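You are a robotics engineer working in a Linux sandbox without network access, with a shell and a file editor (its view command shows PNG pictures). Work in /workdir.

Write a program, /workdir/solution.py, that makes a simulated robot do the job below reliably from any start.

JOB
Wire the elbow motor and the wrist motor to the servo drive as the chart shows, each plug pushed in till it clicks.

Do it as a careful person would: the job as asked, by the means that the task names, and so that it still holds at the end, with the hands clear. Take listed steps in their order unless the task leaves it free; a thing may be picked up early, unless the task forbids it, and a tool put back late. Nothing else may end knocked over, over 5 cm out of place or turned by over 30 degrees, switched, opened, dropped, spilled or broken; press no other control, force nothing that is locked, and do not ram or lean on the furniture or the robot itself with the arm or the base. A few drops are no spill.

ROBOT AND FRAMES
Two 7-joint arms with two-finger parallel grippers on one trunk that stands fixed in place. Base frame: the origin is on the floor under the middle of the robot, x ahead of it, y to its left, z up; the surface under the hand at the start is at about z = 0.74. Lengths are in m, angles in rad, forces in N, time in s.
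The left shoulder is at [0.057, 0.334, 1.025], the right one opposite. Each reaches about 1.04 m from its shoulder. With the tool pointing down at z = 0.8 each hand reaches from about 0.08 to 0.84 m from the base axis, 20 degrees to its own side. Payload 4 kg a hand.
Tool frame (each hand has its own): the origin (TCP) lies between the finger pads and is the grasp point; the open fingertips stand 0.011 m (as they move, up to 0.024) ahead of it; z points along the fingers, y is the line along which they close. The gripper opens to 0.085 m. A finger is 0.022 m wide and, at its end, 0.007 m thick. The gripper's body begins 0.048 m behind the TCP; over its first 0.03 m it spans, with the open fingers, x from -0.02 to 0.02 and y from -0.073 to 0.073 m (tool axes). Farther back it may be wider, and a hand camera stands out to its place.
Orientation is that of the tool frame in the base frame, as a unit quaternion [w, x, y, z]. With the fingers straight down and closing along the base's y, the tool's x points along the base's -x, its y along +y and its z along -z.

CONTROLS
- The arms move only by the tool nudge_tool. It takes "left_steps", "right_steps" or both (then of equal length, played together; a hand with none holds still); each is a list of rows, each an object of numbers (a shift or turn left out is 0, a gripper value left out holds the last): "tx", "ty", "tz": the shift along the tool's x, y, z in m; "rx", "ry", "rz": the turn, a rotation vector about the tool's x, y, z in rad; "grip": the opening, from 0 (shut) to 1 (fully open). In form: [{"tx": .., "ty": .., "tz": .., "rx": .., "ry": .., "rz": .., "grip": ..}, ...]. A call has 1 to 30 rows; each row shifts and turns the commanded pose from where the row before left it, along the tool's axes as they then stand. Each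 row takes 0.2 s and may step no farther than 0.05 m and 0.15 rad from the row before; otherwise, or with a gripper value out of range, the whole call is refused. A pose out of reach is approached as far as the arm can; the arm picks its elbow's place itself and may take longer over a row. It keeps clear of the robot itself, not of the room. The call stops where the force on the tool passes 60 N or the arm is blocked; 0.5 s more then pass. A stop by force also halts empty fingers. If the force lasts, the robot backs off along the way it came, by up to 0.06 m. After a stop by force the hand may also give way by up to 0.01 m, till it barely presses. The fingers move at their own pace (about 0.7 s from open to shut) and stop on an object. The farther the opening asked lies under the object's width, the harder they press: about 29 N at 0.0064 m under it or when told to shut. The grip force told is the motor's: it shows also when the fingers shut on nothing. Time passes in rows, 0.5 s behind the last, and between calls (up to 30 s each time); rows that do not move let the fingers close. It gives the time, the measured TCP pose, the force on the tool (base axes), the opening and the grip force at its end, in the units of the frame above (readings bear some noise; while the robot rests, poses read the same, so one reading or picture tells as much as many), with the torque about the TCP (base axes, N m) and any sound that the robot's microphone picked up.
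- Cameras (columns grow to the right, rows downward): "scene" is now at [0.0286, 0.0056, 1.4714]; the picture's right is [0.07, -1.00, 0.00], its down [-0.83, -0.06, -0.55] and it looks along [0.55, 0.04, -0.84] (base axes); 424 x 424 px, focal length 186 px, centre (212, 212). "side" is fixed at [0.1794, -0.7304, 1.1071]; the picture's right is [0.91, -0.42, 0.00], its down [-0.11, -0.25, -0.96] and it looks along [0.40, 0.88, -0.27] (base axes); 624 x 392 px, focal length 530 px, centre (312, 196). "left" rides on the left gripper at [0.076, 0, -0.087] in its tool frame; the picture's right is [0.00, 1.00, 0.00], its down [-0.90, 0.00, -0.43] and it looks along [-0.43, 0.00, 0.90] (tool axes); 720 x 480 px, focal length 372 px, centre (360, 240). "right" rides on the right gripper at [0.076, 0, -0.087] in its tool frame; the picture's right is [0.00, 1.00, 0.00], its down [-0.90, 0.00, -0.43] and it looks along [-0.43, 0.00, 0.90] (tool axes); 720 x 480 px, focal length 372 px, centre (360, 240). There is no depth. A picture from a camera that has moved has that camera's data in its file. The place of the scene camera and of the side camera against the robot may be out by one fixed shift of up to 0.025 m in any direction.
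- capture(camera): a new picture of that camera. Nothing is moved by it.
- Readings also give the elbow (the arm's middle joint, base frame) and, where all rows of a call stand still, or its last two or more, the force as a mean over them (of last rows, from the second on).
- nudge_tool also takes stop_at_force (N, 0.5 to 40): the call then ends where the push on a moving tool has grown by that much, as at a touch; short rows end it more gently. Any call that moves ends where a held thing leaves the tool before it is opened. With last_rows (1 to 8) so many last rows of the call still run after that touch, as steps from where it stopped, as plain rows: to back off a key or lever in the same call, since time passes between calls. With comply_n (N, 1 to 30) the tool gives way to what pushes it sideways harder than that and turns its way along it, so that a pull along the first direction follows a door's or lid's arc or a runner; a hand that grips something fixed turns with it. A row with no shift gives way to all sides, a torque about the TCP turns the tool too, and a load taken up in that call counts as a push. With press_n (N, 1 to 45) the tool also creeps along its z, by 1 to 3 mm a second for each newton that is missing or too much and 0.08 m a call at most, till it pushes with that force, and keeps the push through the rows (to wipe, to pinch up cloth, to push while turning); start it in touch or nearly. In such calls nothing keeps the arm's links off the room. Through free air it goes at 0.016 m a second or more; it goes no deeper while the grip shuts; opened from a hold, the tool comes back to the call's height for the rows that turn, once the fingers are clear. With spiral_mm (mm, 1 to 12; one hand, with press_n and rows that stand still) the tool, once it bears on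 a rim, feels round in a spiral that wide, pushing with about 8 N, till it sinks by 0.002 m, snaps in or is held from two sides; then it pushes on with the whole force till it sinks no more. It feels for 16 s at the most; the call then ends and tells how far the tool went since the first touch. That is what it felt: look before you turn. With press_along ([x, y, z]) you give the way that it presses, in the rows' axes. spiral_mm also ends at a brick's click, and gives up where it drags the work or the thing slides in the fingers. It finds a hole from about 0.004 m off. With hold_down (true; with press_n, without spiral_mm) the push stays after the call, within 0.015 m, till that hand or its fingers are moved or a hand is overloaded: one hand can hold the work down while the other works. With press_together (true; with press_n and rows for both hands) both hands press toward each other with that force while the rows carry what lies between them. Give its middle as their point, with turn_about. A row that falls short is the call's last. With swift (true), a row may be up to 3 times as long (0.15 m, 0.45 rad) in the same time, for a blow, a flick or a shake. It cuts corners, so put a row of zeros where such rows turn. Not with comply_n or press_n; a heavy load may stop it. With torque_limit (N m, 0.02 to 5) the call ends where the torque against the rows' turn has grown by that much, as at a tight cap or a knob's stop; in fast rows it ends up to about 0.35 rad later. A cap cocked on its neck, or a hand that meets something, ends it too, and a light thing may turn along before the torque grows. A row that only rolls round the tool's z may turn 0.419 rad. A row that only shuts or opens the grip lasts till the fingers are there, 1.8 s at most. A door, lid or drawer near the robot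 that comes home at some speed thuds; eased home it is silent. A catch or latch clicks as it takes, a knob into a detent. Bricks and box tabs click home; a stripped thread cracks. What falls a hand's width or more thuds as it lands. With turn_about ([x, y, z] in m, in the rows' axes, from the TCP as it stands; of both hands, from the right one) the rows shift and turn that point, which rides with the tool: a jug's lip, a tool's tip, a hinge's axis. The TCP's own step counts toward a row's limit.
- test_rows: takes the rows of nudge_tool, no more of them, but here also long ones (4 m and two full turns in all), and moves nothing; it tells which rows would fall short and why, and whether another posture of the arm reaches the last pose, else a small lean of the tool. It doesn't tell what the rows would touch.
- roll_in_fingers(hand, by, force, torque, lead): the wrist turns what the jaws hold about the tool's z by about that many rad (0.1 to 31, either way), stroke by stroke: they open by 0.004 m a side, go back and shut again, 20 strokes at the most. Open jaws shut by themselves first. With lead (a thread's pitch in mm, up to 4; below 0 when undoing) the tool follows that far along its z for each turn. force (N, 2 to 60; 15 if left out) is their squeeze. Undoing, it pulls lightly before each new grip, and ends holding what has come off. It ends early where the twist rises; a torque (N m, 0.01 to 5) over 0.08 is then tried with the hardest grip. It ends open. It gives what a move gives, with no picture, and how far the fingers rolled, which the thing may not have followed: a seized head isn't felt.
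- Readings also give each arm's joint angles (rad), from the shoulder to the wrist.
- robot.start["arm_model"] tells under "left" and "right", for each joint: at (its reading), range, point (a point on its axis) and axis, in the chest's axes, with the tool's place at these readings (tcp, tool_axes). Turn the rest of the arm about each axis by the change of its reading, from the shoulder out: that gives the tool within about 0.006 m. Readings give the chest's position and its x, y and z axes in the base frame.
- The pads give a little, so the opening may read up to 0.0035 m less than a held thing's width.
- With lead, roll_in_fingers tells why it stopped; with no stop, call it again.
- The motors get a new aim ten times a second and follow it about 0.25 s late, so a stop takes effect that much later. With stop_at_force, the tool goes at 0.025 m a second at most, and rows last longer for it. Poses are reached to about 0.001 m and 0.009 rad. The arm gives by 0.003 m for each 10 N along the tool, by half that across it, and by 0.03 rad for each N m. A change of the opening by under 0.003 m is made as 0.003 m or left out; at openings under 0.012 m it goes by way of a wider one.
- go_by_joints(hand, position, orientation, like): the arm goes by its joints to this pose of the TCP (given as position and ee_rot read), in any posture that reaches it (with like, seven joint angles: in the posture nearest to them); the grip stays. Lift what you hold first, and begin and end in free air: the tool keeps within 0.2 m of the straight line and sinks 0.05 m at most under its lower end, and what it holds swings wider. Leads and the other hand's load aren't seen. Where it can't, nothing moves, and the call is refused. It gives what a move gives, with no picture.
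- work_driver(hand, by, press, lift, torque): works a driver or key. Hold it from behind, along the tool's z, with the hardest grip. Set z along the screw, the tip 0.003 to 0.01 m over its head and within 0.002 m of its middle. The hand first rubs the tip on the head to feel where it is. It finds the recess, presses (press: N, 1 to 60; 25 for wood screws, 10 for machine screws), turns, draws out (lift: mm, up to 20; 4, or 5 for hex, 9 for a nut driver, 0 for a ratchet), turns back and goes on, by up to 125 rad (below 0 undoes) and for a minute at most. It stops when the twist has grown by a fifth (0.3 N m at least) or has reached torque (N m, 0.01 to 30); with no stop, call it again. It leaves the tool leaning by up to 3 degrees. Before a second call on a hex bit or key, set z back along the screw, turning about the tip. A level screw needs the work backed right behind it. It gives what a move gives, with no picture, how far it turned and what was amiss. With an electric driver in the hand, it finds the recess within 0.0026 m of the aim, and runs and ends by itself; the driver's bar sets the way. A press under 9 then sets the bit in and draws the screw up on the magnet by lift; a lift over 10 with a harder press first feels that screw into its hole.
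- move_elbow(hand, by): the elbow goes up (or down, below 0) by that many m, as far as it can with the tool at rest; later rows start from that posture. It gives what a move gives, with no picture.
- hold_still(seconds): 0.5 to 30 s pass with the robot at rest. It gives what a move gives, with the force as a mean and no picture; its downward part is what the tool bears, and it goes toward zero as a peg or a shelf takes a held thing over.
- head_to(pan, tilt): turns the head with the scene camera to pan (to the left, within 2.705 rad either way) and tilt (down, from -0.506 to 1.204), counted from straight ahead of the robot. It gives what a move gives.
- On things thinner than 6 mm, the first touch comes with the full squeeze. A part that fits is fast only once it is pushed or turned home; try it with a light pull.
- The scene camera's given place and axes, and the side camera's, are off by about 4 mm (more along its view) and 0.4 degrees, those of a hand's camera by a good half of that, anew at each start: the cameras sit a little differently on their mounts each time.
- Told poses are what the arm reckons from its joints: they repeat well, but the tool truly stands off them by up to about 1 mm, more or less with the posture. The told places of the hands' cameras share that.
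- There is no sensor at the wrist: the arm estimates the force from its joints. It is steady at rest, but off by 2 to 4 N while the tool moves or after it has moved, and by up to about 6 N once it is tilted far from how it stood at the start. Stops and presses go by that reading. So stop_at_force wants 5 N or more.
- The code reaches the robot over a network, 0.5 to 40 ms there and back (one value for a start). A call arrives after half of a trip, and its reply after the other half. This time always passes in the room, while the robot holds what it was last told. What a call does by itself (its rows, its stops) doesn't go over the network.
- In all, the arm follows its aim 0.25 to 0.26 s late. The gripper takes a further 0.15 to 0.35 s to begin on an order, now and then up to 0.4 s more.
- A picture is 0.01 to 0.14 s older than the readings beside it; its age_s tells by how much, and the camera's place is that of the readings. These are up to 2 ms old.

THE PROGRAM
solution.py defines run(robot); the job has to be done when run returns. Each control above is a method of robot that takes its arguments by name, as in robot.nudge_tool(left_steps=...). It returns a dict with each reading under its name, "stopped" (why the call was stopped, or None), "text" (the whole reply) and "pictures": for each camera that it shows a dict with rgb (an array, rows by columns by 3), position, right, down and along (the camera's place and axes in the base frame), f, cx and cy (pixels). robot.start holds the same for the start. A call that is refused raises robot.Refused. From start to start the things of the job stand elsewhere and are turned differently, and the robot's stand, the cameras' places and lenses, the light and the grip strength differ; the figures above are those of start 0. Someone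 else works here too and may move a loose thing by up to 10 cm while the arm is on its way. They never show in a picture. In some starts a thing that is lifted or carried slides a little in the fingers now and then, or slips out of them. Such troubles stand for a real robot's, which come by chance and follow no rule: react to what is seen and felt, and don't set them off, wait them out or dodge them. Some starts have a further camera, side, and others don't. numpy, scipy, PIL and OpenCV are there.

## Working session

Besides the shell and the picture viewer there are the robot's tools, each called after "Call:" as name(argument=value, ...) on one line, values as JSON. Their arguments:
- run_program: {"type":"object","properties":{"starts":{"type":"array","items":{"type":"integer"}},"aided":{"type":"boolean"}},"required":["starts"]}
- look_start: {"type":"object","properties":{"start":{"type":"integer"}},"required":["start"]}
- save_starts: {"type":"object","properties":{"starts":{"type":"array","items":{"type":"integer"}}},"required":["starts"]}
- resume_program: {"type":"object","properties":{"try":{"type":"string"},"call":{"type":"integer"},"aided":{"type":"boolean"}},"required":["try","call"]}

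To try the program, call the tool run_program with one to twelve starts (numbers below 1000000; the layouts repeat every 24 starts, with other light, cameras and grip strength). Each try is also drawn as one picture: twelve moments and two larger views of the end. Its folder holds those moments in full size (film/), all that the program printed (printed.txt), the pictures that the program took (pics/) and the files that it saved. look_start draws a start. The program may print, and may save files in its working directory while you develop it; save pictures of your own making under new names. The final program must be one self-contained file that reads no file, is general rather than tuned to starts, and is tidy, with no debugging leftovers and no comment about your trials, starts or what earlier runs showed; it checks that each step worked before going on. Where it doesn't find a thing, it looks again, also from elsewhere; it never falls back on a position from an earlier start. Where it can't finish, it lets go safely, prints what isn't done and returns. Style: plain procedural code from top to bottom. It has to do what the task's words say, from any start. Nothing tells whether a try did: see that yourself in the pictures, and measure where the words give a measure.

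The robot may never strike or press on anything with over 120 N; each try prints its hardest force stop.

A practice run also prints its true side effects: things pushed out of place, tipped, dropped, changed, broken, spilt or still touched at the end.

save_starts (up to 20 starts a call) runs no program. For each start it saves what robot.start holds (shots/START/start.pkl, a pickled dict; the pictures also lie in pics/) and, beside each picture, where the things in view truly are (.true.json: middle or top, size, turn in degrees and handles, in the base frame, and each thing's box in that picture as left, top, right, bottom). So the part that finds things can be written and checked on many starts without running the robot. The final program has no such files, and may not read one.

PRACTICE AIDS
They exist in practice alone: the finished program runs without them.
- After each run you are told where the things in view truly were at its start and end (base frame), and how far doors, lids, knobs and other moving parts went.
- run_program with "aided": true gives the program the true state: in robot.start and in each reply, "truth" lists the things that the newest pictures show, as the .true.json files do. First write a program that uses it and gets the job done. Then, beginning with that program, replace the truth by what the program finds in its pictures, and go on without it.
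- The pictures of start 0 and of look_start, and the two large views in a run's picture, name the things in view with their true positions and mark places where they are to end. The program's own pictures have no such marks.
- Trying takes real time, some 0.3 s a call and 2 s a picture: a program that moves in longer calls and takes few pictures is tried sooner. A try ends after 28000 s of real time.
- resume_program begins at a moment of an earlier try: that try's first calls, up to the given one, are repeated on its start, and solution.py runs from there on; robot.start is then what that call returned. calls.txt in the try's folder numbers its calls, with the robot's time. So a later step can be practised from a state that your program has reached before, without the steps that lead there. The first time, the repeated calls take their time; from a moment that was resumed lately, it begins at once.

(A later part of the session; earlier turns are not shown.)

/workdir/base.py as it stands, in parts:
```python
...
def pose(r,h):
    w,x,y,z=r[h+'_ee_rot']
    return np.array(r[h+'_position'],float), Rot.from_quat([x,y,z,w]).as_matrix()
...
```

View /workdir/v/a.png

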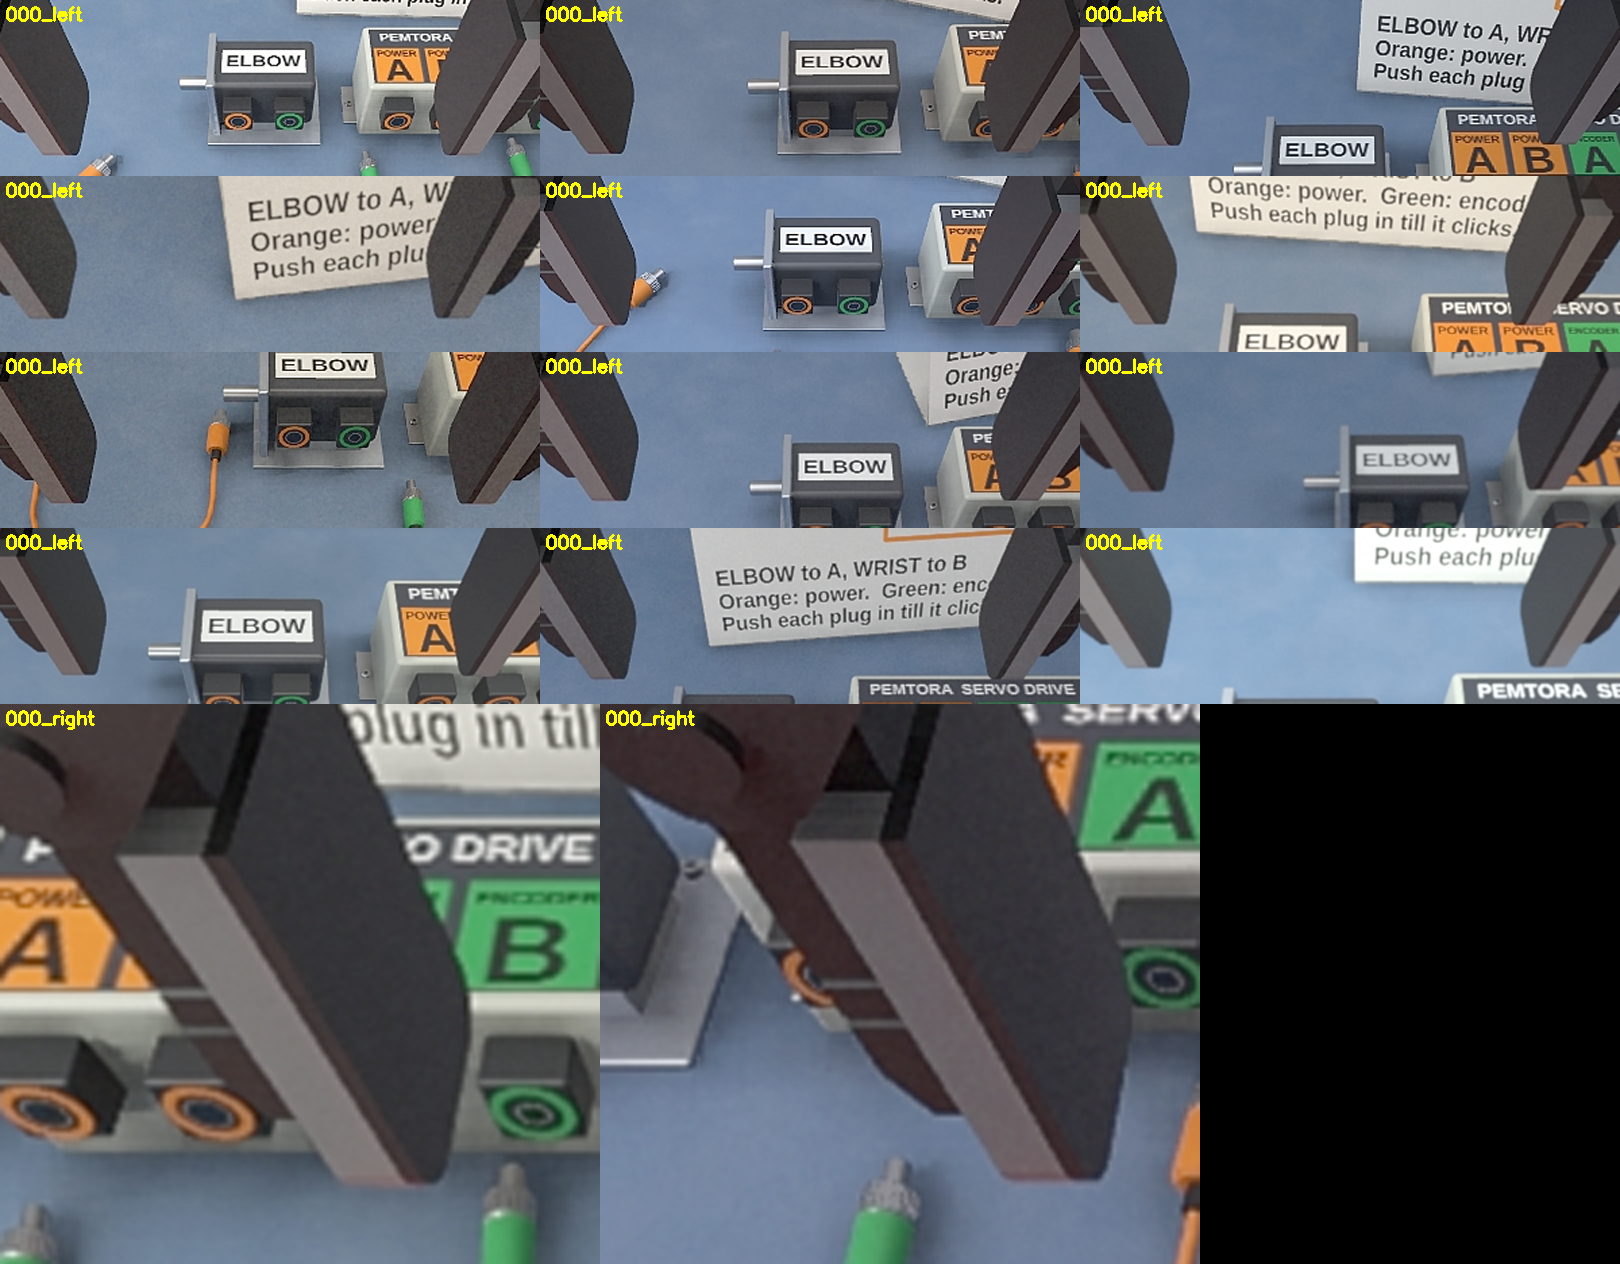

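```bash
cd /workdir; mkdir -p src; cat > src/a_head.py <<'E'
"""Wire the elbow motor and the wrist motor to the servo drive with four loose leads."""
import itertools

import cv2
import numpy as np
from scipy.optimize import least_squares
from scipy.spatial.transform import Rotation

HANDS = ('left', 'right')
SIDE = {'left': 1, 'right': -1}
UP = np.array([0.0, 0.0, 1.0])
TABLE = 0.74

# The sockets in their row, from left to right, and the pairs that the chart joins.
SOCKET_NAME = ['ELBOW power', 'ELBOW encoder', 'drive POWER A', 'drive POWER B',
               'drive ENCODER A', 'drive ENCODER B', 'WRIST power', 'WRIST encoder']
SOCKET_COLOUR = ['orange', 'green', 'orange', 'orange', 'green', 'green', 'orange', 'green']
SOCKET_Y = np.array([0.224, 0.176, 0.072, 0.024, -0.024, -0.072, -0.176, -0.224])
CHART = [(0, 2), (1, 4), (3, 6), (5, 7)]
SOCKET_HEIGHT = 0.049
RING_INNER, RING_OUTER = 0.0100, 0.0135

# A plug along its axis, counted from the middle of its coloured body.
BODY_RADIUS = {'orange': 0.0095, 'green': 0.008}
NOSE_RADIUS = {'orange': 0.005, 'green': 0.0035}
BOOT_END, BODY_REAR, BODY_FRONT, COLLAR_FRONT, NOSE_TIP = -0.0235, -0.0135, 0.0135, 0.0235, 0.0345
CORD_RADIUS, CORD_LENGTH = 0.0022, 0.32

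# The light side face of a finger pad, in tool axes, with the gripper open.
PAD_X, PAD_Y, PAD_Z = 0.011, (0.0438, 0.0503), (-0.0265, 0.011)


E
cat > src/b_geom.py <<'E'
# ---------------------------------------------------------------- geometry and pictures

def unit(v):
    return v / np.maximum(np.linalg.norm(v, axis=-1, keepdims=True), 1e-12)


def wrap(angle):
    return (angle + np.pi) % (2 * np.pi) - np.pi


def about_z(angle):
    c, s = np.cos(angle), np.sin(angle)
    return np.array([[c, -s, 0], [s, c, 0], [0, 0, 1.0]])


def heading(yaw, pitch=0.0):
    return np.array([np.cos(yaw) * np.cos(pitch), np.sin(yaw) * np.cos(pitch), np.sin(pitch)])


def tool_axes(yaw=0.0, lean=0.0, roll=0.0):
    """Fingers down with the camera behind them; lean tips them forward, roll tips them to the left."""
    return Rotation.from_euler('ZXY', [yaw, roll, -lean]).as_matrix() @ np.diag([-1.0, 1.0, -1.0])


def read_pose(reply, hand):
    w, x, y, z = reply[hand + '_ee_rot']
    return np.array(reply[hand + '_position'], float), Rotation.from_quat([x, y, z, w]).as_matrix()


def make_view(picture, shift=0.0):
    """A camera's data with maps of brightness and of the two lead colours."""
    rgb = cv2.GaussianBlur(picture['rgb'].astype(np.float32), (0, 0), 0.6)
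    r, g, b = cv2.split(rgb)
    return {'at': np.array(picture['position'], float) + shift,
            'axes': np.array([picture['right'], picture['down'], picture['along']], float).T,
            'f': picture['f'], 'centre': np.array([picture['cx'] - 0.5, picture['cy'] - 0.5]),
            'light': np.log((r + g + b) / 3 + 15),
            'blue': np.clip((b - r) / (b + 12) / 0.25, 0, 1),
            'green': np.clip((g - np.maximum(r, b)) / (g + 12) / 0.35, 0, 1),
            'orange': np.clip((np.minimum(r - g, g - b) / (r + 12) - 0.04) / 0.2, 0, 1),
            'green edge': (g - (r + b) / 2) / (g + 40) / 0.45,
            'orange edge': (r - b) / (r + 40) / 0.65}


def project(view, points):
    q = (points - view['at']) @ view['axes']
    return view['centre'] + view['f'] * q[..., :2] / np.maximum(q[..., 2:], 1e-3)


def sample(image, pixels, outside=0.0):
    flat = np.asarray(pixels, np.float32).reshape(-1, 2)
    padded = np.vstack([flat, np.zeros((-len(flat) % 512, 2), np.float32)]).reshape(-1, 512, 2)
    values = cv2.remap(image, padded, None, cv2.INTER_LINEAR, borderValue=outside)
    return values.ravel()[:len(flat)].reshape(pixels.shape[:-1])


def look_up(view, name, points):
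    return sample(view[name], project(view, points))


def in_picture(view, points, margin=3):
    pixels = project(view, points)
    return np.all((pixels > margin) & (pixels < 2 * view['centre'] - margin), axis=-1)


def find_edges(image, pixels, normals, reach, least):
    """Offsets along the normals at which the image falls most steeply, and which of them are true edges."""
    steps = np.arange(-reach - 1.0, reach + 1.01, 0.5)
    profile = sample(image, pixels[:, None] + steps[:, None] * normals[:, None], np.nan)
    fall = np.nan_to_num(profile[:, :-2] - profile[:, 2:])
    steps = steps[1:-1]
    best = 1 + np.argmax((fall * np.exp(-0.5 * (steps / (reach + 1)) ** 2))[:, 1:-1], axis=1)
    before, peak, after = (fall[np.arange(len(fall)), best + k] for k in (-1, 0, 1))
    between = np.clip(0.5 * (after - before) / np.maximum(2 * peak - before - after, 1e-6), -1, 1)
    return steps[best] + 0.5 * between, (peak > least) & (np.abs(between) < 1)


def fit_outline(outline, start, spread, reaches, least=0.08):
    """Fit parameters so that a model's outline lies on edges in pictures.

    outline(p) lists (image, place, normals): place(p) gives the outline's pixels, and the image
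    falls along the normals. Returns the parameters and the share of the outline that was found.
    """
    start, spread = np.array(start, float), np.array(spread, float)
    found, share = start.copy(), 0.0
    for reach in reaches:
        parts = []
        for image, place, normals in outline(found):
            if len(normals):
                pixels = place(found)
                offsets, good = find_edges(image, pixels, normals, reach, least)
                parts.append((place, pixels + offsets[:, None] * normals, normals, good))
        if not any(good.any() for *_, good in parts):
            return found, 0.0

        def misses(p):
            return np.concatenate([((place(p) - edge) * normals).sum(1)[good]
                                   for place, edge, normals, good in parts])

        def residuals(u):
            miss, scale = misses(start + u * spread), 0.3 + 0.1 * reach
            return np.concatenate([np.sign(miss) * scale * np.sqrt(np.log1p((miss / scale) ** 2)), u])

        found = start + spread * least_squares(residuals, (found - start) / spread, max_nfev=25).x
        share = np.sum(np.abs(misses(found)) < 1.0) / sum(len(good) for *_, good in parts)
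    return found, share


def outline_normals(view, points, tangents, outward):
    """Normals in the picture to a curve with these tangents, on the side that outward points to."""
    pixels = project(view, points)
    along = unit(project(view, points + 1e-4 * tangents) - pixels)
    normals = np.stack([along[:, 1], -along[:, 0]], 1)
    return normals * np.sign((normals * (project(view, points + 1e-4 * outward) - pixels)).sum(1))[:, None]


E
cat > src/c_row.py <<'E'
# ---------------------------------------------------------------- hand cameras and the row of sockets

def camera_error(picture, position, axes):
    """The shift, in tool axes, that puts the open finger pads where the picture shows them."""
    points, tangents, outward = [], [], []
    for side in (1, -1):
        for y, out, last in ((PAD_Y[0], -1, 0.9), (PAD_Y[1], 1, 0.6)):
            for z in PAD_Z[0] + np.linspace(0.08, last, 14) * (PAD_Z[1] - PAD_Z[0]):
                points.append([PAD_X, side * y, z])
                tangents.append([0, 0, 1])
                outward.append([0, side * out, 0])
        for y in np.linspace(PAD_Y[0] + 0.0012, PAD_Y[1] - 0.0012, 10):
            points.append([PAD_X, side * y, PAD_Z[0]])
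            tangents.append([0, 1, 0])
            outward.append([0, 0, -1])
    view = make_view(picture)
    view['at'], view['axes'] = (view['at'] - position) @ axes, axes.T @ view['axes']
    points = np.array(points)
    normals = outline_normals(view, points, np.array(tangents), np.array(outward))
    span = np.arange(-0.009, 0.0091, 0.00075)
    shifts = np.stack(np.meshgrid(span, span, span), -1).reshape(-1, 3)
    pixels = project(view, points - shifts[:, None])
    contrast = sample(view['light'], pixels - 2 * normals) - sample(view['light'], pixels + 2 * normals)
    rough = shifts[np.clip(contrast, -0.3, 0.3).mean(1).argmax()]
    return fit_outline(lambda _: [(view['light'], lambda p: project(view, points - p), normals)],
                       rough, [0.01] * 3, (3, 2, 1.5), least=0.03)


def from_row(row, points):
    """A row is (x, y, z, yaw) of the middle between its sockets; its own x points into them."""
    return row[:3] + np.asarray(points) @ about_z(row[3]).T


def to_row(row, points):
    return (np.asarray(points) - row[:3]) @ about_z(row[3])


def socket_at(row, socket):
    return from_row(row, [0, SOCKET_Y[socket], 0])


def circle(count):
    angles = (np.arange(count) + 0.5) * 2 * np.pi / count
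    return np.stack([0 * angles, np.cos(angles), np.sin(angles)], 1)


def find_label(views):
    """A rough row, from the orange and green fields on top of the drive, and how well they match."""
    x, y = np.meshgrid(np.arange(0.3, 0.95, 0.004), np.arange(-0.45, 0.45, 0.004), indexing='ij')
    plane = np.stack([x, y, np.full_like(x, TABLE + 0.076)], -1)
    best = (0.0, None)
    for view in views:
        halves = []
        for colour, shift in (('orange', -12), ('green', 12)):
            seen = look_up(view, colour, plane)
            halves.append(np.roll(cv2.blur(seen, (23, 9)) - cv2.blur(seen, (41, 31)), shift, axis=1))
        score = np.minimum(*halves)
        at = np.unravel_index(score.argmax(), score.shape)
        if score[at] > best[0]:
            best = (score[at], np.array([x[at] - 0.047, y[at], TABLE + SOCKET_HEIGHT, 0.0]))
    return best[1], best[0]


def search_rings(view, rough):
    """The row near a rough one whose coloured rings match the picture best."""
    span = np.arange(-0.036, 0.0361, 0.002)
    places = rough[:3] + np.stack(np.meshgrid(span, span, [0.0]), -1).reshape(-1, 3)
    probes = np.vstack([circle(8) * (RING_INNER + RING_OUTER) / 2, circle(4) * 0.005, circle(4) * 0.02])
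    best = (-np.inf, rough)
    for yaw in rough[3] + np.arange(-0.2, 0.201, 0.025):
        score = 0.0
        for colour, y in zip(SOCKET_COLOUR, SOCKET_Y):
            seen = look_up(view, colour, places[:, None] + (probes + [0, y, 0]) @ about_z(yaw).T)
            score = score + np.maximum(seen[:, :8].mean(1) - 1.5 * seen[:, 8:].mean(1), 0)
        if score.max() > best[0]:
            best = (score.max(), np.append(places[score.argmax()], yaw))
    return best[1]


def fit_rings(views, row, sockets, spread, reaches):
    """Refine a row on the inner and outer edges of these sockets' rings."""
    radial = circle(32)
    outward = np.vstack([radial, -radial])
    ring = np.vstack([radial * RING_OUTER, radial * RING_INNER])

    def outline(now):
        parts, turn = [], about_z(now[3]).T
        for view, socket in itertools.product(views, sockets):
            if in_picture(view, socket_at(now, socket), 20):
                points = ring + [0, SOCKET_Y[socket], 0]
                normals = outline_normals(view, from_row(now, points),
                                          np.cross(outward, [1, 0, 0]) @ turn, outward @ turn)
                parts.append((view[SOCKET_COLOUR[socket] + ' edge'],
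                              lambda p, view=view, points=points: project(view, from_row(p, points)), normals))
        return parts

    return fit_outline(outline, row, spread, reaches)


E
cat > lib.py <<'E'
import glob,pickle,json,time,sys
exec(''.join(open(f).read() for f in sorted(glob.glob('/workdir/src/*.py'))))
np.set_printoptions(suppress=True,linewidth=200,precision=4)
E
cat > t3.py <<'E'
from lib import *
E=[]
for s in range(24):
    d=pickle.load(open(f'shots/{s}/start.pkl','rb')); t=time.time(); o=[]
    V=[]
    for h in HANDS:
        p,R=read_pose(d,h); e,sh=camera_error(d['pictures'][h],p,R); E.append(e); o.append(f'{(e*1000).round(1)} {sh:.2f}')
        V.append(make_view(d['pictures'][h],R@e))
    r,sc=find_label([make_view(d['pictures']['scene'])])
    r2,sc2=find_label(V)
    print(s,*o,r[:2],round(sc,2),r2[:2],round(sc2,2),round(time.time()-t,1))
print(np.mean(E,0)*1000,np.std(E,0)*1000)
E
python3 t3.py
```

```text
0 [ 0.2 -3.4 -1. ] 0.72 [ 5.9 -3.8 -6.7] 0.67 [0.649 0.022] 0.7 [0.625 0.03 ] 0.33 0.3
1 [ 4.6 -3.7 -3. ] 0.53 [ 2.2 -0.4 -3.7] 0.59 [ 0.625 -0.078] 0.73 [ 0.621 -0.074] 0.3 0.2
2 [2.5 3.3 0.6] 0.53 [ 0.9  1.2 -7.3] 0.57 [0.505 0.022] 0.66 [0.529 0.03 ] 0.66 0.2
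3 [-2.3 -0.3 -0.1] 0.79 [ 2.5 -1.9 -7.8] 0.53 [ 0.653 -0.018] 0.71 [ 0.621 -0.026] 0.29 0.2
4 [ 7.3 -7.6 -2.4] 0.57 [ 7.8 -8.  -4.7] 0.50 [0.497 0.018] 0.71 [0.529 0.03 ] 0.62 0.2
5 [ 8.1 -3.8 -7.5] 0.51 [ 1.7  2.4 -2.5] 0.54 [0.653 0.034] 0.72 [0.681 0.03 ] 0.25 0.2
6 [ 4.4 -7.  -3.4] 0.53 [ 2.3  0.6 -3.5] 0.50 [ 0.577 -0.002] 0.72 [ 0.581 -0.018] 0.68 0.2
7 [ 2.4 -3.  -4.2] 0.62 [-0.7  1.2 -2.1] 0.57 [ 0.545 -0.058] 0.72 [ 0.529 -0.07 ] 0.73 0.2
8 [ 1.3 -0.5  2.8] 0.54 [-1.9 -0.9  2.6] 0.62 [ 0.517 -0.05 ] 0.72 [ 0.533 -0.07 ] 0.72 0.2
9 [ 6.5 -1.5 -9.1] 0.55 [ 1.6 -0.7 -1.9] 0.71 [ 0.589 -0.13 ] 0.75 [ 0.577 -0.126] 0.71 0.2
10 [ 3.4 -2.2 -3. ] 0.58 [-0.7  0.2  0.2] 0.63 [0.669 0.05 ] 0.69 [0.681 0.006] 0.25 0.3
11 [-3.1  1.   0.9] 0.64 [ 4.6 -2.6 -8.3] 0.66 [0.541 0.018] 0.7 [0.525 0.03 ] 0.63 0.2
12 [-1.8 -0.9 -0.3] 0.68 [ 2.3  1.2 -5.4] 0.67 [ 0.685 -0.062] 0.7 [ 0.669 -0.062] 0.28 0.2
13 [ 5.5 -1.6 -2.2] 0.55 [ 0.8  0.4 -5.4] 0.54 [0.621 0.022] 0.74 [0.617 0.026] 0.26 0.2
14 [ 0.7  0.3 -0.1] 0.54 [ 0.9 -1.6  2.6] 0.59 [0.673 0.03 ] 0.72 [0.681 0.062] 0.16 0.2
15 [-0.5  1.2 -1. ] 0.75 [-0.6 -0.7 -2.7] 0.54 [ 0.609 -0.114] 0.71 [ 0.621 -0.11 ] 0.4 0.2
16 [ 2.3 -2.  -3.6] 0.78 [ 0.6 -1.1  1.6] 0.50 [0.601 0.014] 0.72 [0.573 0.034] 0.62 0.2
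17 [ 8.6 -6.  -4.2] 0.50 [1.  0.4 0.3] 0.63 [ 0.645 -0.03 ] 0.68 [ 0.617 -0.038] 0.49 0.2
18 [ 1.  -1.1  2.6] 0.50 [ 1.   0.5 -1.6] 0.62 [ 0.541 -0.086] 0.7 [ 0.529 -0.07 ] 0.37 0.2
19 [ 3.7  1.2 -8. ] 0.57 [ 0.8 -1.9 -1.6] 0.61 [ 0.565 -0.058] 0.71 [ 0.577 -0.07 ] 0.71 0.2
20 [2.3 2.6 3.8] 0.62 [ 3.8  0.3 -0.5] 0.70 [ 0.561 -0.022] 0.73 [ 0.581 -0.022] 0.72 0.3
21 [-0.8  2.3  0.9] 0.50 [ 2.8  1.4 -8.1] 0.59 [0.629 0.098] 0.69 [0.621 0.086] 0.32 0.2
22 [ 2.9  0.  -1.3] 0.66 [ 1.3  2.5 -4.4] 0.58 [ 0.513 -0.042] 0.63 [ 0.529 -0.018] 0.7 0.2
23 [ 1.8 -0.   2.7] 0.63 [ 2.7 -1.7 -2.9] 0.53 [0.517 0.03 ] 0.73 [0.529 0.03 ] 0.73 0.2
[ 2.1797 -0.9556 -2.3716] [2.6807 2.5506 3.3336]
```

```bash
cd /workdir; cat > t4.py <<'E'
from lib import *
ims=[]
for s,h in [(0,'left'),(0,'right'),(4,'left'),(5,'left'),(14,'left'),(3,'left')]:
    d=pickle.load(open(f'shots/{s}/start.pkl','rb'))
    p,R=read_pose(d,h); e,sh=camera_error(d['pictures'][h],p,R)
    v=make_view(d['pictures'][h],R@e)
    K=3
    im=cv2.resize((255*(d['pictures'][h]['rgb'][...,::-1]/255)**.6).astype('u1'),None,fx=K,fy=K,interpolation=cv2.INTER_CUBIC)
    for sd in (1,-1):
        q=np.array([[PAD_X,sd*y,z] for y,z in [(PAD_Y[0],PAD_Z[0]),(PAD_Y[1],PAD_Z[0]),(PAD_Y[1],PAD_Z[1]),(PAD_Y[0],PAD_Z[1])]])
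        cv2.polylines(im,[np.round((project(v,p+q@R.T)+.5)*K-.5).astype('i4')],True,(0,255,255),1)
    ims.append(np.hstack([im[285*K:410*K,140*K:265*K],im[285*K:410*K,465*K:590*K]]))
cv2.imwrite('v/a.png',np.vstack([np.hstack(ims[i:i+2]) for i in (0,2,4)]))
E
python3 t4.py
```

```text
(no output)
```

View /workdir/v/a.png

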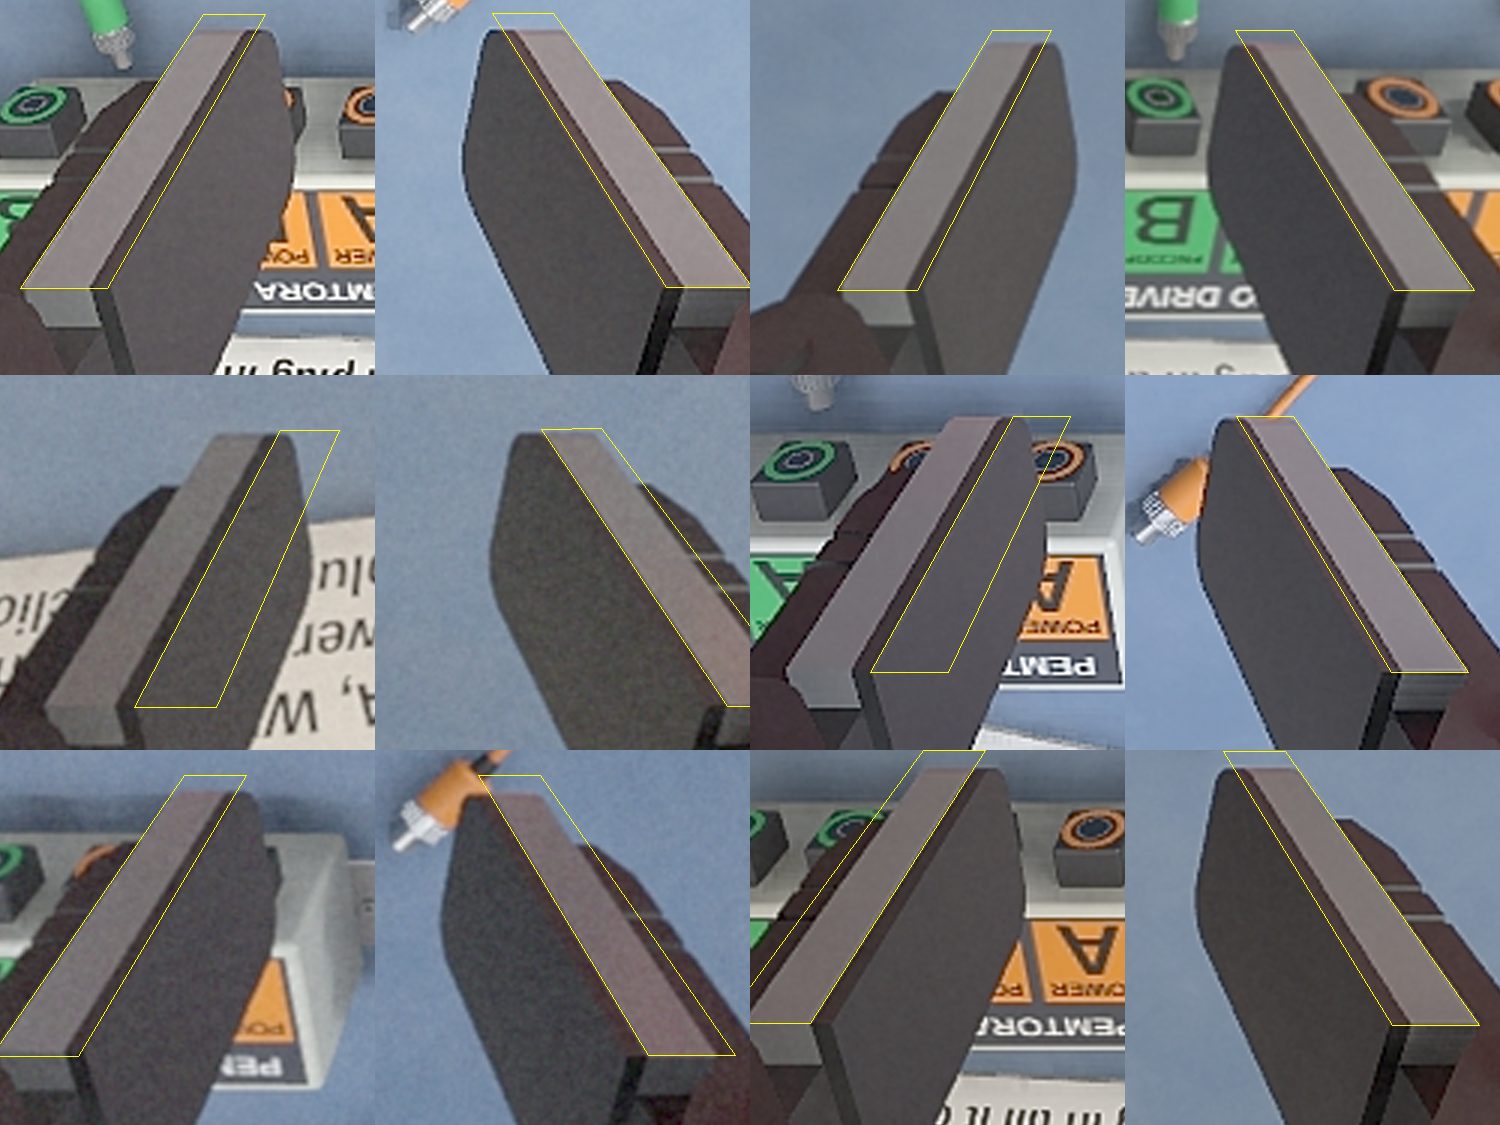

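```bash
cd /workdir; python3 - <<'E'
s=open('src/c_row.py').read()
a=s.index("    points, tangents, outward = [], [], []"); b=s.index("    view = make_view(picture)")
s=s[:a]+'''    points, tangents, outward = [], [], []
    for side, (first, last, darker) in itertools.product((1, -1), PAD_EDGES):
        for point in np.linspace(first, last, 12):
            points.append(point * [1, side, 1])
            tangents.append(unit(np.subtract(last, first)) * [1, side, 1])
            outward.append(np.multiply(darker, [1, side, 1]))
'''+s[b:]
s=s.replace("np.arange(-0.009, 0.0091, 0.00075)","np.arange(-0.008, 0.0081, 0.0005)").replace("pixels - 2 * normals","pixels - 1.5 * normals").replace("pixels + 2 * normals","pixels + 1.5 * normals")
open('src/c_row.py','w').write(s)
s=open('src/a_head.py').read()
a=s.index("# The light side face")
s=s[:a]+'''# Edges of an open finger's pad, in tool axes: from, to, and the way in which it gets darker.
PAD_EDGES = [((0.011, 0.0440, -0.024), (0.011, 0.0440, 0.004), (0, -1, 0)),
             ((0.011, 0.0492, -0.024), (0.011, 0.0492, -0.004), (0, 1, 0)),
             ((0.011, 0.0450, -0.0265), (0.011, 0.0482, -0.0265), (0, 0, -1)),
             ((-0.011, 0.0425, -0.012), (-0.011, 0.0425, 0.004), (0, 1, 0)),
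             ((0.007, 0.0425, 0.0105), (-0.007, 0.0425, 0.0105), (0, 1, 0))]


'''
open('src/a_head.py','w').write(s)
E
cat > t4.py <<'E'
from lib import *
import lib
D=[(pickle.load(open(f'shots/{s}/start.pkl','rb')),h) for s in range(24) for h in HANDS]
for it in range(3):
    Es=[];res=[];shs=[]
    for d,h in D:
        p,R=read_pose(d,h); e,sh=camera_error(d['pictures'][h],p,R); Es.append(e); shs.append(sh)
        v=make_view(d['pictures'][h],R@e); row=[]
        for a,b,dk in lib.PAD_EDGES:
            r=[]
            for sd in (1,-1):
                m=np.array([1,sd,1]); P=p+(np.linspace(a,b,12)*m)@R.T
                n=outline_normals(v,P,np.tile(unit(np.subtract(b,a))*m@R.T,(12,1)),np.tile(np.array(dk)*m@R.T,(12,1)))
                o,g=find_edges(v['light'],project(v,P),n,3,0.03)
                k=((project(v,P+1e-3*(np.array(dk)*m)@R.T)-project(v,P))*n).sum(1)
                r.append(np.where(g,o/k,np.nan))
            row.append(r)
        res.append(row)
    res=np.array(res); m=np.nanmedian(res,axis=(0,2))
    print(np.mean(Es,0)*1e3,np.std(Es,0)*1e3,np.round(np.sort(shs)[[0,1,2,10,24,47]],2)); print(np.c_[m[:,1],m[:,5],m[:,10]].round(2).tolist(), np.nanstd(np.nanmedian(res,axis=3),axis=(0,2)).round(2))
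    lib.PAD_EDGES[:]=[(np.array(a)+np.array(dk)*1e-3*np.median(mm),np.array(b)+np.array(dk)*1e-3*np.median(mm),dk) for (a,b,dk),mm in zip(lib.PAD_EDGES,m)]
print(*lib.PAD_EDGES,sep='\n')
E
python3 t4.py 2>&1 | grep -v -i warn
```

```text
  print(np.mean(Es,0)*1e3,np.std(Es,0)*1e3,np.round(np.sort(shs)[[0,1,2,10,24,47]],2)); print(np.c_[m[:,1],m[:,5],m[:,10]].round(2).tolist(), np.nanstd(np.nanmedian(res,axis=3),axis=(0,2)).round(2))
[ 0.2006 -0.2027 -0.5291] [1.7861 1.8897 2.993 ] [0.78 0.78 0.78 0.86 0.9  1.  ]
[[0.02, 0.05, 0.05], [-0.01, -0.0, 0.0], [0.01, 0.02, 0.01], [0.17, 0.17, 0.18], [-0.05, -0.03, -0.03]] [0.07 0.06 0.23 0.1  0.13]
[ 0.2027 -0.2121 -0.5169] [1.7852 1.8937 2.9913] [0.8  0.81 0.81 0.88 0.94 1.  ]
[[-0.01, 0.01, 0.02], [-0.01, 0.0, 0.01], [0.0, 0.01, 0.01], [0.01, -0.0, 0.01], [-0.03, -0.01, 0.0]] [0.07 0.05 0.23 0.08 0.13]
[ 0.201  -0.2128 -0.5134] [1.7853 1.8939 2.989 ] [0.79 0.81 0.81 0.88 0.94 1.  ]
[[-0.01, 0.01, 0.02], [-0.01, 0.0, 0.01], [0.0, 0.01, 0.01], [0.0, 0.0, 0.01], [-0.03, 0.0, 0.0]] [0.07 0.05 0.23 0.08 0.13]
(array([ 0.011,  0.044, -0.024]), array([0.011, 0.044, 0.004]), (0, -1, 0))
(array([ 0.011 ,  0.0492, -0.024 ]), array([ 0.011 ,  0.0492, -0.004 ]), (0, 1, 0))
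(array([ 0.011 ,  0.045 , -0.0265]), array([ 0.011 ,  0.0482, -0.0265]), (0, 0, -1))
(array([-0.011 ,  0.0427, -0.012 ]), array([-0.011 ,  0.0427,  0.004 ]), (0, 1, 0))
(array([0.007 , 0.0425, 0.0105]), array([-0.007 ,  0.0425,  0.0105]), (0, 1, 0))
```

```bash
cd /workdir; sed -i 's/(-0.011, 0.0425, -0.012), (-0.011, 0.0425, 0.004)/(-0.011, 0.0427, -0.012), (-0.011, 0.0427, 0.004)/' src/a_head.py; sed -i 's/np.arange(-0.008, 0.0081, 0.0005)/np.arange(-0.0096, 0.0097, 0.0006)/' src/c_row.py
cat > src/d_plug.py <<'E'
# ---------------------------------------------------------------- plugs and cords

def plug_axis(pose):
    """A plug's pose is (x, y, z, yaw, pitch) of its body's middle; the axis points to its nose."""
    return heading(pose[3], pose[4])


def along_plug(pose, distance):
    return pose[:3] + np.multiply.outer(distance, plug_axis(pose))


def shows_body(view, colour, pose, pixels):
    """Whether the rays through these pixels meet the plug's coloured body before any other part of it."""
    radius = BODY_RADIUS[colour]
    rays = unit(np.c_[(pixels - view['centre']) / view['f'], np.ones(len(pixels))] @ view['axes'].T)
    depths = np.linalg.norm(pose[:3] - view['at']) + np.arange(-0.032, 0.032, 0.0002)
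    offsets = view['at'] - pose[:3] + rays[:, None] * depths[:, None]
    s = offsets @ plug_axis(pose)
    r = np.sqrt(np.maximum((offsets ** 2).sum(-1) - s ** 2, 0))
    stations = [BOOT_END, BODY_REAR - 1e-6, BODY_REAR, BODY_REAR + CHAMFER, COLLAR_FRONT]
    inside = r < np.interp(s, stations, [BOOT_RADIUS, BOOT_RADIUS, radius - CHAMFER, radius, radius], 0, 0)
    first = s[np.arange(len(s)), inside.argmax(1)]
    return inside.any(1) & (first >= BODY_REAR) & (first <= BODY_FRONT)


def body_outline(view, colour, pose):
    """The outline of a plug's coloured body in a view, as fit_outline wants it."""
    radius, rim = BODY_RADIUS[colour], circle(36)
    stations = [(BODY_REAR, BOOT_RADIUS), (BODY_REAR, radius - CHAMFER),
                (BODY_REAR + CHAMFER, radius), (BODY_FRONT, radius)]
    rims = np.vstack([rim * r + [s, 0, 0] for s, r in stations])
    flank = np.linspace(BODY_REAR + CHAMFER + 0.001, BODY_FRONT - 0.001, 20)

    def axes_of(p):
        left = heading(p[3] + np.pi / 2)
        return np.array([plug_axis(p), left, np.cross(plug_axis(p), left)])

    def points_of(p):
        axes = axes_of(p)
        eye = (axes @ (view['at'] - p[:3]))[1:]
        angles = np.arctan2(eye[1], eye[0]) + np.array([1, -1]) * np.arccos(min(radius / np.hypot(*eye), 1))
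        flanks = [np.c_[flank, np.tile(radius * np.array([np.cos(a), np.sin(a)]), (len(flank), 1))] for a in angles]
        return p[:3] + np.vstack([rims] + flanks) @ axes

    tangents = np.vstack([np.cross(rim, [1, 0, 0])] * len(stations) + [np.tile([1, 0, 0], (2 * len(flank), 1))])
    points = points_of(pose)
    pixels = project(view, points)
    along = unit(project(view, points + 1e-4 * tangents @ axes_of(pose)) - pixels)
    normals = np.stack([along[:, 1], -along[:, 0]], 1)
    gap = 0.0002 * view['f'] / np.linalg.norm(pose[:3] - view['at'])
    behind, ahead = (shows_body(view, colour, pose, pixels + k * gap * normals) for k in (-1, 1))
    keep = (behind != ahead) & in_picture(view, points)
    normals = normals * np.where(behind, 1, -1)[:, None]
    return view[colour + ' edge'], lambda p: project(view, points_of(p)[keep]), normals[keep]


def fit_plug(views, colour, pose, spread, reaches):
    return fit_outline(lambda now: [body_outline(view, colour, now) for view in views], pose, spread, reaches)


def plug_likeness(view, colour, middles, axes):
    """How much the picture looks like a plug at each of these middles with each of these axes."""
    middles, axes = np.broadcast_arrays(middles, axes)
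    across = unit(np.cross(axes, middles - view['at']))
    radius = BODY_RADIUS[colour]

    def mean(name, stations, widths):
        probes = np.array(list(itertools.product(stations, widths)))
        points = (middles[..., None, :] + probes[:, :1] * axes[..., None, :] + probes[:, 1:] * across[..., None, :])
        return look_up(view, name, points).mean(-1)

    inner, outer = (-0.7 * radius, 0, 0.7 * radius), (-radius - 0.003, radius + 0.003)
    body = mean(colour, (-0.010, -0.004, 0.003, 0.009), inner)
    beside = mean(colour, (-0.009, 0, 0.009), outer)
    collar = mean(colour, (0.020, 0.024, 0.03), inner)
    shoulders = mean(colour, (-0.022, -0.028), (-0.8 * radius, 0.8 * radius))
    cord = mean(colour, (-0.028, -0.031, -0.035), (0,))
    sheen = np.clip(mean('light', (0.020, 0.023, 0.029), (0,)) - mean('light', (-0.019, -0.021), (0,)), -0.5, 0.5)
    return body - 0.6 * beside - 0.6 * collar - 0.4 * shoulders + 0.3 * cord + 0.4 * sheen


def detect_plugs(view, row, colour, middle, half, height=0.0):
    """Poses of the plugs of a colour that lie in a rectangle of the row's frame, the clearest first."""
    xs, ys = (np.arange(m - h, m + h, 0.0015) for m, h in zip(middle, half))
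    local = np.stack(np.meshgrid(xs, ys, [0.0], indexing='ij'), -1)[:, :, 0]
    plane = from_row(row, local)
    plane[..., 2] = TABLE + BODY_RADIUS[colour] + height
    thick = cv2.blur(look_up(view, colour, plane), (7, 7)) > 0.7
    thick &= (local[..., 0] < 0.015) | (np.abs(local[..., 1]) > 0.25)
    middles = plane[thick][:6000]
    if not len(middles):
        return []
    yaws = np.arange(0, 2 * np.pi, np.pi / 18)
    scores = np.array([plug_likeness(view, colour, middles, heading(yaw)) for yaw in yaws])
    best, poses = scores.max(0), []
    while best.max() > 0.8:
        k = best.argmax()
        poses.append(np.array([*middles[k], wrap(yaws[scores[:, k].argmax()]), 0.0]))
        gaps = np.linalg.norm(middles[:, None] - along_plug(poses[-1], np.linspace(-0.008, 0.008, 5)), axis=-1)
        best[gaps.min(1) < 0.0125] = 0
    return poses


def trace_cord(view, colour, start, ends):
    """Follow the cord from one plug's boot. Gives (cost, path) for each of the other plugs that it may reach."""
    step, width = 0.005, 400
    turns = np.radians([0, 5, -5, 11, -11, 19, -19, 30, -30])

    def on_table(points):
        rays = points - view['at']
        return view['at'] + rays * (TABLE + 2 * CORD_RADIUS - view['at'][2]) / rays[..., 2:]

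    def boot(pose):
        end, behind = on_table(along_plug(pose, np.array([BOOT_END, BOOT_END - 0.01])))
        return end, np.arctan2(*(behind - end)[1::-1])

    other = 'green' if colour == 'orange' else 'orange'
    goals = [boot(pose) for pose in ends]
    point, angle = boot(start)
    paths, angles, costs = point[None, None], np.array([angle]), np.zeros(1)
    arrivals = [(np.inf, None)] * len(ends)
    for count in range(1, int(1.4 * CORD_LENGTH / step)):
        parents = np.repeat(np.arange(len(angles)), len(turns))
        bends = np.tile(turns, len(angles))
        angles = angles[parents] + bends
        ahead = np.stack([np.cos(angles), np.sin(angles), 0 * angles], 1)
        points = paths[parents, -1] + step * ahead
        seen = look_up(view, colour, points) + look_up(view, colour, points - 0.5 * step * ahead)
        hidden = np.maximum(look_up(view, other, points), 1 - look_up(view, 'blue', points))
        costs = costs[parents] + np.maximum(1 - seen / 1.5, 0) * (1 - 0.6 * hidden) + 2.0 * bends ** 2
        order = np.argsort(costs)
        cells = np.c_[points[order, :2] / 0.0012, angles[order] / 0.08].round().astype(np.int64)
        keep = order[np.sort(np.unique(cells @ [1 << 40, 1 << 20, 1], return_index=True)[1])[:width]]
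        paths = np.concatenate([paths[parents[keep]], points[keep, None]], 1)
        angles, costs = angles[keep], costs[keep]
        for k, (goal, goal_angle) in enumerate(goals):
            total = (costs + (np.linalg.norm(paths[:, -1] - goal, axis=1) / 0.005) ** 2
                     + 3 * wrap(angles - goal_angle - np.pi) ** 2 + ((count * step - CORD_LENGTH) / 0.05) ** 2)
            if total.min() < arrivals[k][0]:
                arrivals[k] = (total.min(), paths[total.argmin()])
    return arrivals


E
sed -i 's/^CORD_RADIUS, CORD_LENGTH/BOOT_RADIUS, CHAMFER = 0.0042, 0.002\nCORD_RADIUS, CORD_LENGTH/' src/a_head.py
cat >> lib.py <<'E'
def draw_plug(im,v,col,pose,K=1,c=(0,255,255)):
    _,place,n=body_outline(v,col,pose)
    for u in (place(pose)+.5)*K-.5: cv2.circle(im,tuple(np.round(u).astype(int).tolist()),0 if K<3 else 1,c,-1)
    a=np.round((project(v,along_plug(pose,np.array([BODY_FRONT,NOSE_TIP])))+.5)*K-.5).astype(int).tolist()
    cv2.line(im,tuple(a[0]),tuple(a[1]),(255,0,255),1)
def bgr(pic,K=1,g=1): return cv2.resize((255*(pic['rgb'][...,::-1]/255)**g).astype('u1'),None,fx=K,fy=K,interpolation=cv2.INTER_CUBIC)
E
cat > t5.py <<'E'
from lib import *
errs=[]; ims=[]
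for s in range(24):
    d=pickle.load(open(f'shots/{s}/start.pkl','rb')); t=time.time()
    T=[x for x in json.load(open(f'shots/{s}/pics/000_scene.true.json'))['things'] if 'plug' in x['name']]
    rough,_=find_label([make_view(d['pictures']['scene'])])
    for h in HANDS:
        p,R=read_pose(d,h); e,sh=camera_error(d['pictures'][h],p,R); v=make_view(d['pictures'][h],R@e)
        row=search_rings(v,rough); row,sh=fit_rings([v],row,range(8),[.01,.01,.002,.05],(3,2,1.5))
        o=f'{s} {h} {row} {sh:.2f} '; im=bgr(d['pictures'][h]); got=[]
        for col in BODY_RADIUS:
            ps=[]
            for q in detect_plugs(v,row,col,(-0.12,0),(0.25,0.62)):
                lk=plug_likeness(v,col,q[:3],plug_axis(q))
                q,sh=fit_plug([v],col,q,[.005,.005,.002,.2,.03],(3,2)); draw_plug(im,v,col,q); ps.append(q)
                c=along_plug(q,0.0055); k=int(np.argmin([np.linalg.norm(c-x['centre']) for x in T])); got.append(k)
                er=np.r_[(c-T[k]['centre'])*1e3,np.degrees(wrap(q[3]-np.radians(T[k]['yaw']+90))),lk,sh]
                if np.abs(er[:4]).max()>8: o+=f' BAD {col} {q} {er.round(1)}'
                else: errs.append(er)
            for i,q in enumerate(ps):
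                A=trace_cord(v,col,q,ps)
                j=int(np.argmin([a[0] for a in A]))
                if A[j][0]<15: cv2.polylines(im,[project(v,A[j][1]).round().astype('i4')],False,(255,255,255),1); o+=f' [{A[j][0]:.1f} {len(A[j][1])*5-5}]'
        miss=[k for k,x in enumerate(T) if k not in got and in_picture(v,np.array(x['centre']),15)]
        print(o,'missed',miss); ims.append(im[::-1,::-1])
errs=np.array(errs); print(errs.mean(0),errs.std(0),errs.min(0),errs.max(0))
for k,im in enumerate(ims): cv2.imwrite(f'v/d{k//2}{"lr"[k%2]}.png',im)
E
time python3 t5.py
```

```text
0 left [ 0.6232  0.036   0.7937 -0.0005] 0.30  [1.0 315] [1.1 310] [0.7 315] [0.6 315] [1.3 320] [1.3 320] missed []
0 right [ 0.6215  0.0241  0.7946 -0.0018] 0.34  [0.9 320] [1.0 315] [0.6 320] [0.6 320] [1.1 320] [1.2 320] missed []
1 left [ 0.6244 -0.0698  0.7927  0.0058] 0.31  [0.6 315] [0.6 315] [0.6 325] [0.6 325] [1.1 315] [1.0 315] missed []
1 right [ 0.6208 -0.0737  0.7938  0.0017] 0.38  [0.8 315] [0.8 315] [1.2 320] [1.3 320] [0.7 315] [0.7 315] missed []
2 left [0.5241 0.0341 0.7931 0.0009] 0.38  [0.6 315] [0.7 315] [0.7 310] [0.6 310] [1.0 320] [1.1 315] missed []
2 right [0.5253 0.0265 0.7954 0.0019] 0.47  [0.6 320] [0.7 315] missed []
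3 left [ 0.6218 -0.016   0.7944  0.0007] 0.32  [0.9 320] [0.9 320] [0.6 315] [0.6 315] [0.6 320] [0.6 320] missed []
3 right [ 0.6217 -0.0211  0.7918  0.0078] 0.34  [0.9 315] [0.9 315] missed []
4 left [ 0.5265  0.0349  0.7907 -0.0001] 0.34  BAD green [ 0.4221  0.0476  0.7476  1.3217 -0.0032] [ 2.5  8.  -0.4 90.7  0.9  0.5] missed []
4 right [ 0.5252  0.0268  0.7922 -0.0019] 0.49  missed []
5 left [0.6732 0.034  0.7945 0.0004] 0.38  [1.0 320] [3.0 315] [1.0 320] [2.7 320] [0.6 320] [0.7 320] missed []
5 right [0.6703 0.0263 0.7957 0.0037] 0.34  [1.1 320] [0.9 320] [0.6 320] [0.6 320] [0.6 320] [0.6 320] missed []
6 left [ 0.5707 -0.0166  0.7937 -0.0024] 0.40  [0.6 310] [0.6 315] [0.6 315] [0.6 315] [1.0 315] [1.1 315] missed []
6 right [ 0.5735 -0.0241  0.7935  0.0054] 0.41  [4.0 320] [4.1 320] missed []
7 left [ 0.5227 -0.066   0.7952 -0.0028] 0.42  [0.6 320] [0.6 320] [1.1 315] [1.1 315] missed []
7 right [ 0.5234 -0.0731  0.7958 -0.0008] 0.41  BAD orange [ 0.2722 -0.2143  0.7494 -1.4133  0.0011] [-142.9    3.2    0.4  -98.     0.8    0.2] [2.7 310] [2.7 310] [13.1 165] [0.6 315] [0.6 315] [1.3 315] [1.3 320] missed []
8 left [ 0.5261 -0.0657  0.7921 -0.0016] 0.29  missed []
8 right [ 0.5236 -0.0731  0.7939  0.0078] 0.41  missed []
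9 left [ 0.575  -0.1162  0.7917 -0.0035] 0.40  missed []
9 right [ 0.5746 -0.1249  0.7926 -0.0007] 0.41  missed []
10 left [0.6841 0.0369 0.7891 0.0384] 0.19  [0.6 315] [0.6 315] [1.1 320] [1.0 320] missed [0]
10 right [0.6717 0.0258 0.7937 0.0026] 0.32  [0.6 315] [0.6 315] [0.6 320] [0.6 320] [1.1 320] [1.2 320] missed []
11 left [ 0.5223  0.0336  0.7906 -0.0053] 0.32  [0.7 310] [0.7 310] [1.0 315] [1.1 315] missed []
11 right [0.5259 0.0259 0.7934 0.0046] 0.38  [0.7 315] [0.7 315] [1.2 315] [1.2 315] missed []
12 left [ 0.6726 -0.0648  0.7933 -0.0009] 0.34  [0.6 315] [0.6 315] [9.1 310] missed []
12 right [ 0.6713 -0.0741  0.7942  0.001 ] 0.34  [1.1 315] [1.2 315] [0.6 315] [0.7 320] [0.7 315] [0.7 315] missed []
13 left [ 0.623   0.0342  0.7931 -0.0041] 0.42  [7.0 310] [6.9 305] [7.4 315] [7.5 315] missed []
13 right [ 0.6222  0.0283  0.7956 -0.0036] 0.36  [1.0 315] [0.9 315] [0.7 315] [0.7 315] [0.8 315] [0.7 315] missed []
14 left [ 0.6708  0.0354  0.7916 -0.0163] 0.26  [0.6 315] [0.6 315] [0.6 315] [0.7 315] missed []
14 right [0.6722 0.0266 0.7929 0.0001] 0.28  [1.0 320] [0.8 320] [0.7 315] [0.6 315] [0.8 315] [0.7 320] missed []
15 left [ 0.6246 -0.1142  0.7953  0.0036] 0.36  [0.6 315] [0.6 315] [0.6 315] [0.6 315] [1.0 315] [1.0 315] missed []
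15 right [ 0.6232 -0.1223  0.7952  0.0017] 0.35  [0.6 320] [0.6 320] [1.2 320] [1.2 320] [0.7 315] [0.6 315] missed []
16 left [ 0.5755  0.0337  0.7922 -0.0019] 0.44  missed []
16 right [ 0.5736  0.0264  0.7958 -0.0007] 0.38  [0.6 315] [0.6 315] [0.6 315] [1.2 320] [1.2 320] [0.6 315] missed []
17 left [ 0.6211 -0.0152  0.7944 -0.0007] 0.37  [0.6 315] [0.6 315] [1.1 315] [1.1 315] missed []
17 right [ 0.6231 -0.0238  0.7954 -0.0009] 0.36  [0.6 315] [0.7 315] [1.4 320] [1.2 315] [0.7 320] [0.7 320] missed []
18 left [ 0.5239 -0.0656  0.7921 -0.0052] 0.43  missed []
18 right [ 0.5263 -0.0767  0.7917 -0.0002] 0.33  [0.6 315] [0.6 315] missed []
19 left [ 0.5725 -0.0677  0.7938  0.0002] 0.34  [0.6 320] [0.6 315] [0.6 315] [0.6 315] [1.2 320] [1.2 315] missed []
19 right [ 0.5717 -0.0743  0.7928  0.0073] 0.43  [0.7 320] [0.6 315] missed []
20 left [ 0.5742 -0.0161  0.7927 -0.003 ] 0.36  [0.6 315] [0.6 315] missed []
20 right [ 0.5744 -0.025   0.7927  0.0058] 0.45  [1.4 315] [1.5 315] [0.6 315] [0.6 315] [7.9 190] missed []
21 left [ 0.6233  0.0851  0.7945 -0.0017] 0.41  [0.9 315] [0.9 315] [0.6 315] [0.6 315] [1.1 320] [1.1 320] missed []
21 right [0.625  0.0756 0.7924 0.0013] 0.33  [1.0 320] [1.0 320] [1.2 315] [1.2 315] [0.7 315] [0.7 315] missed []
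22 left [ 0.5252 -0.016   0.7943  0.0036] 0.39  [1.0 315] [1.0 315] [0.7 310] [0.7 310] missed []
22 right [ 0.5247 -0.0227  0.7931 -0.0009] 0.42  missed []
23 left [ 0.5247  0.0349  0.7916 -0.005 ] 0.35  [0.6 315] [0.7 315] missed []
23 right [0.5232 0.0256 0.7956 0.004 ] 0.40  [0.6 315] [0.6 315] missed []
[-0.9902  0.5304  0.145  -0.0095  1.4616  0.8241] [1.3564 1.4656 0.673  1.2194 0.0825 0.095 ] [-4.2677 -3.4601 -1.728  -3.7383  0.9301  0.5254] [6.7404 4.7622 1.5674 4.6048 1.5    1.    ]
real	1m29.214s
user	1m15.737s
sys	0m11.579s
```

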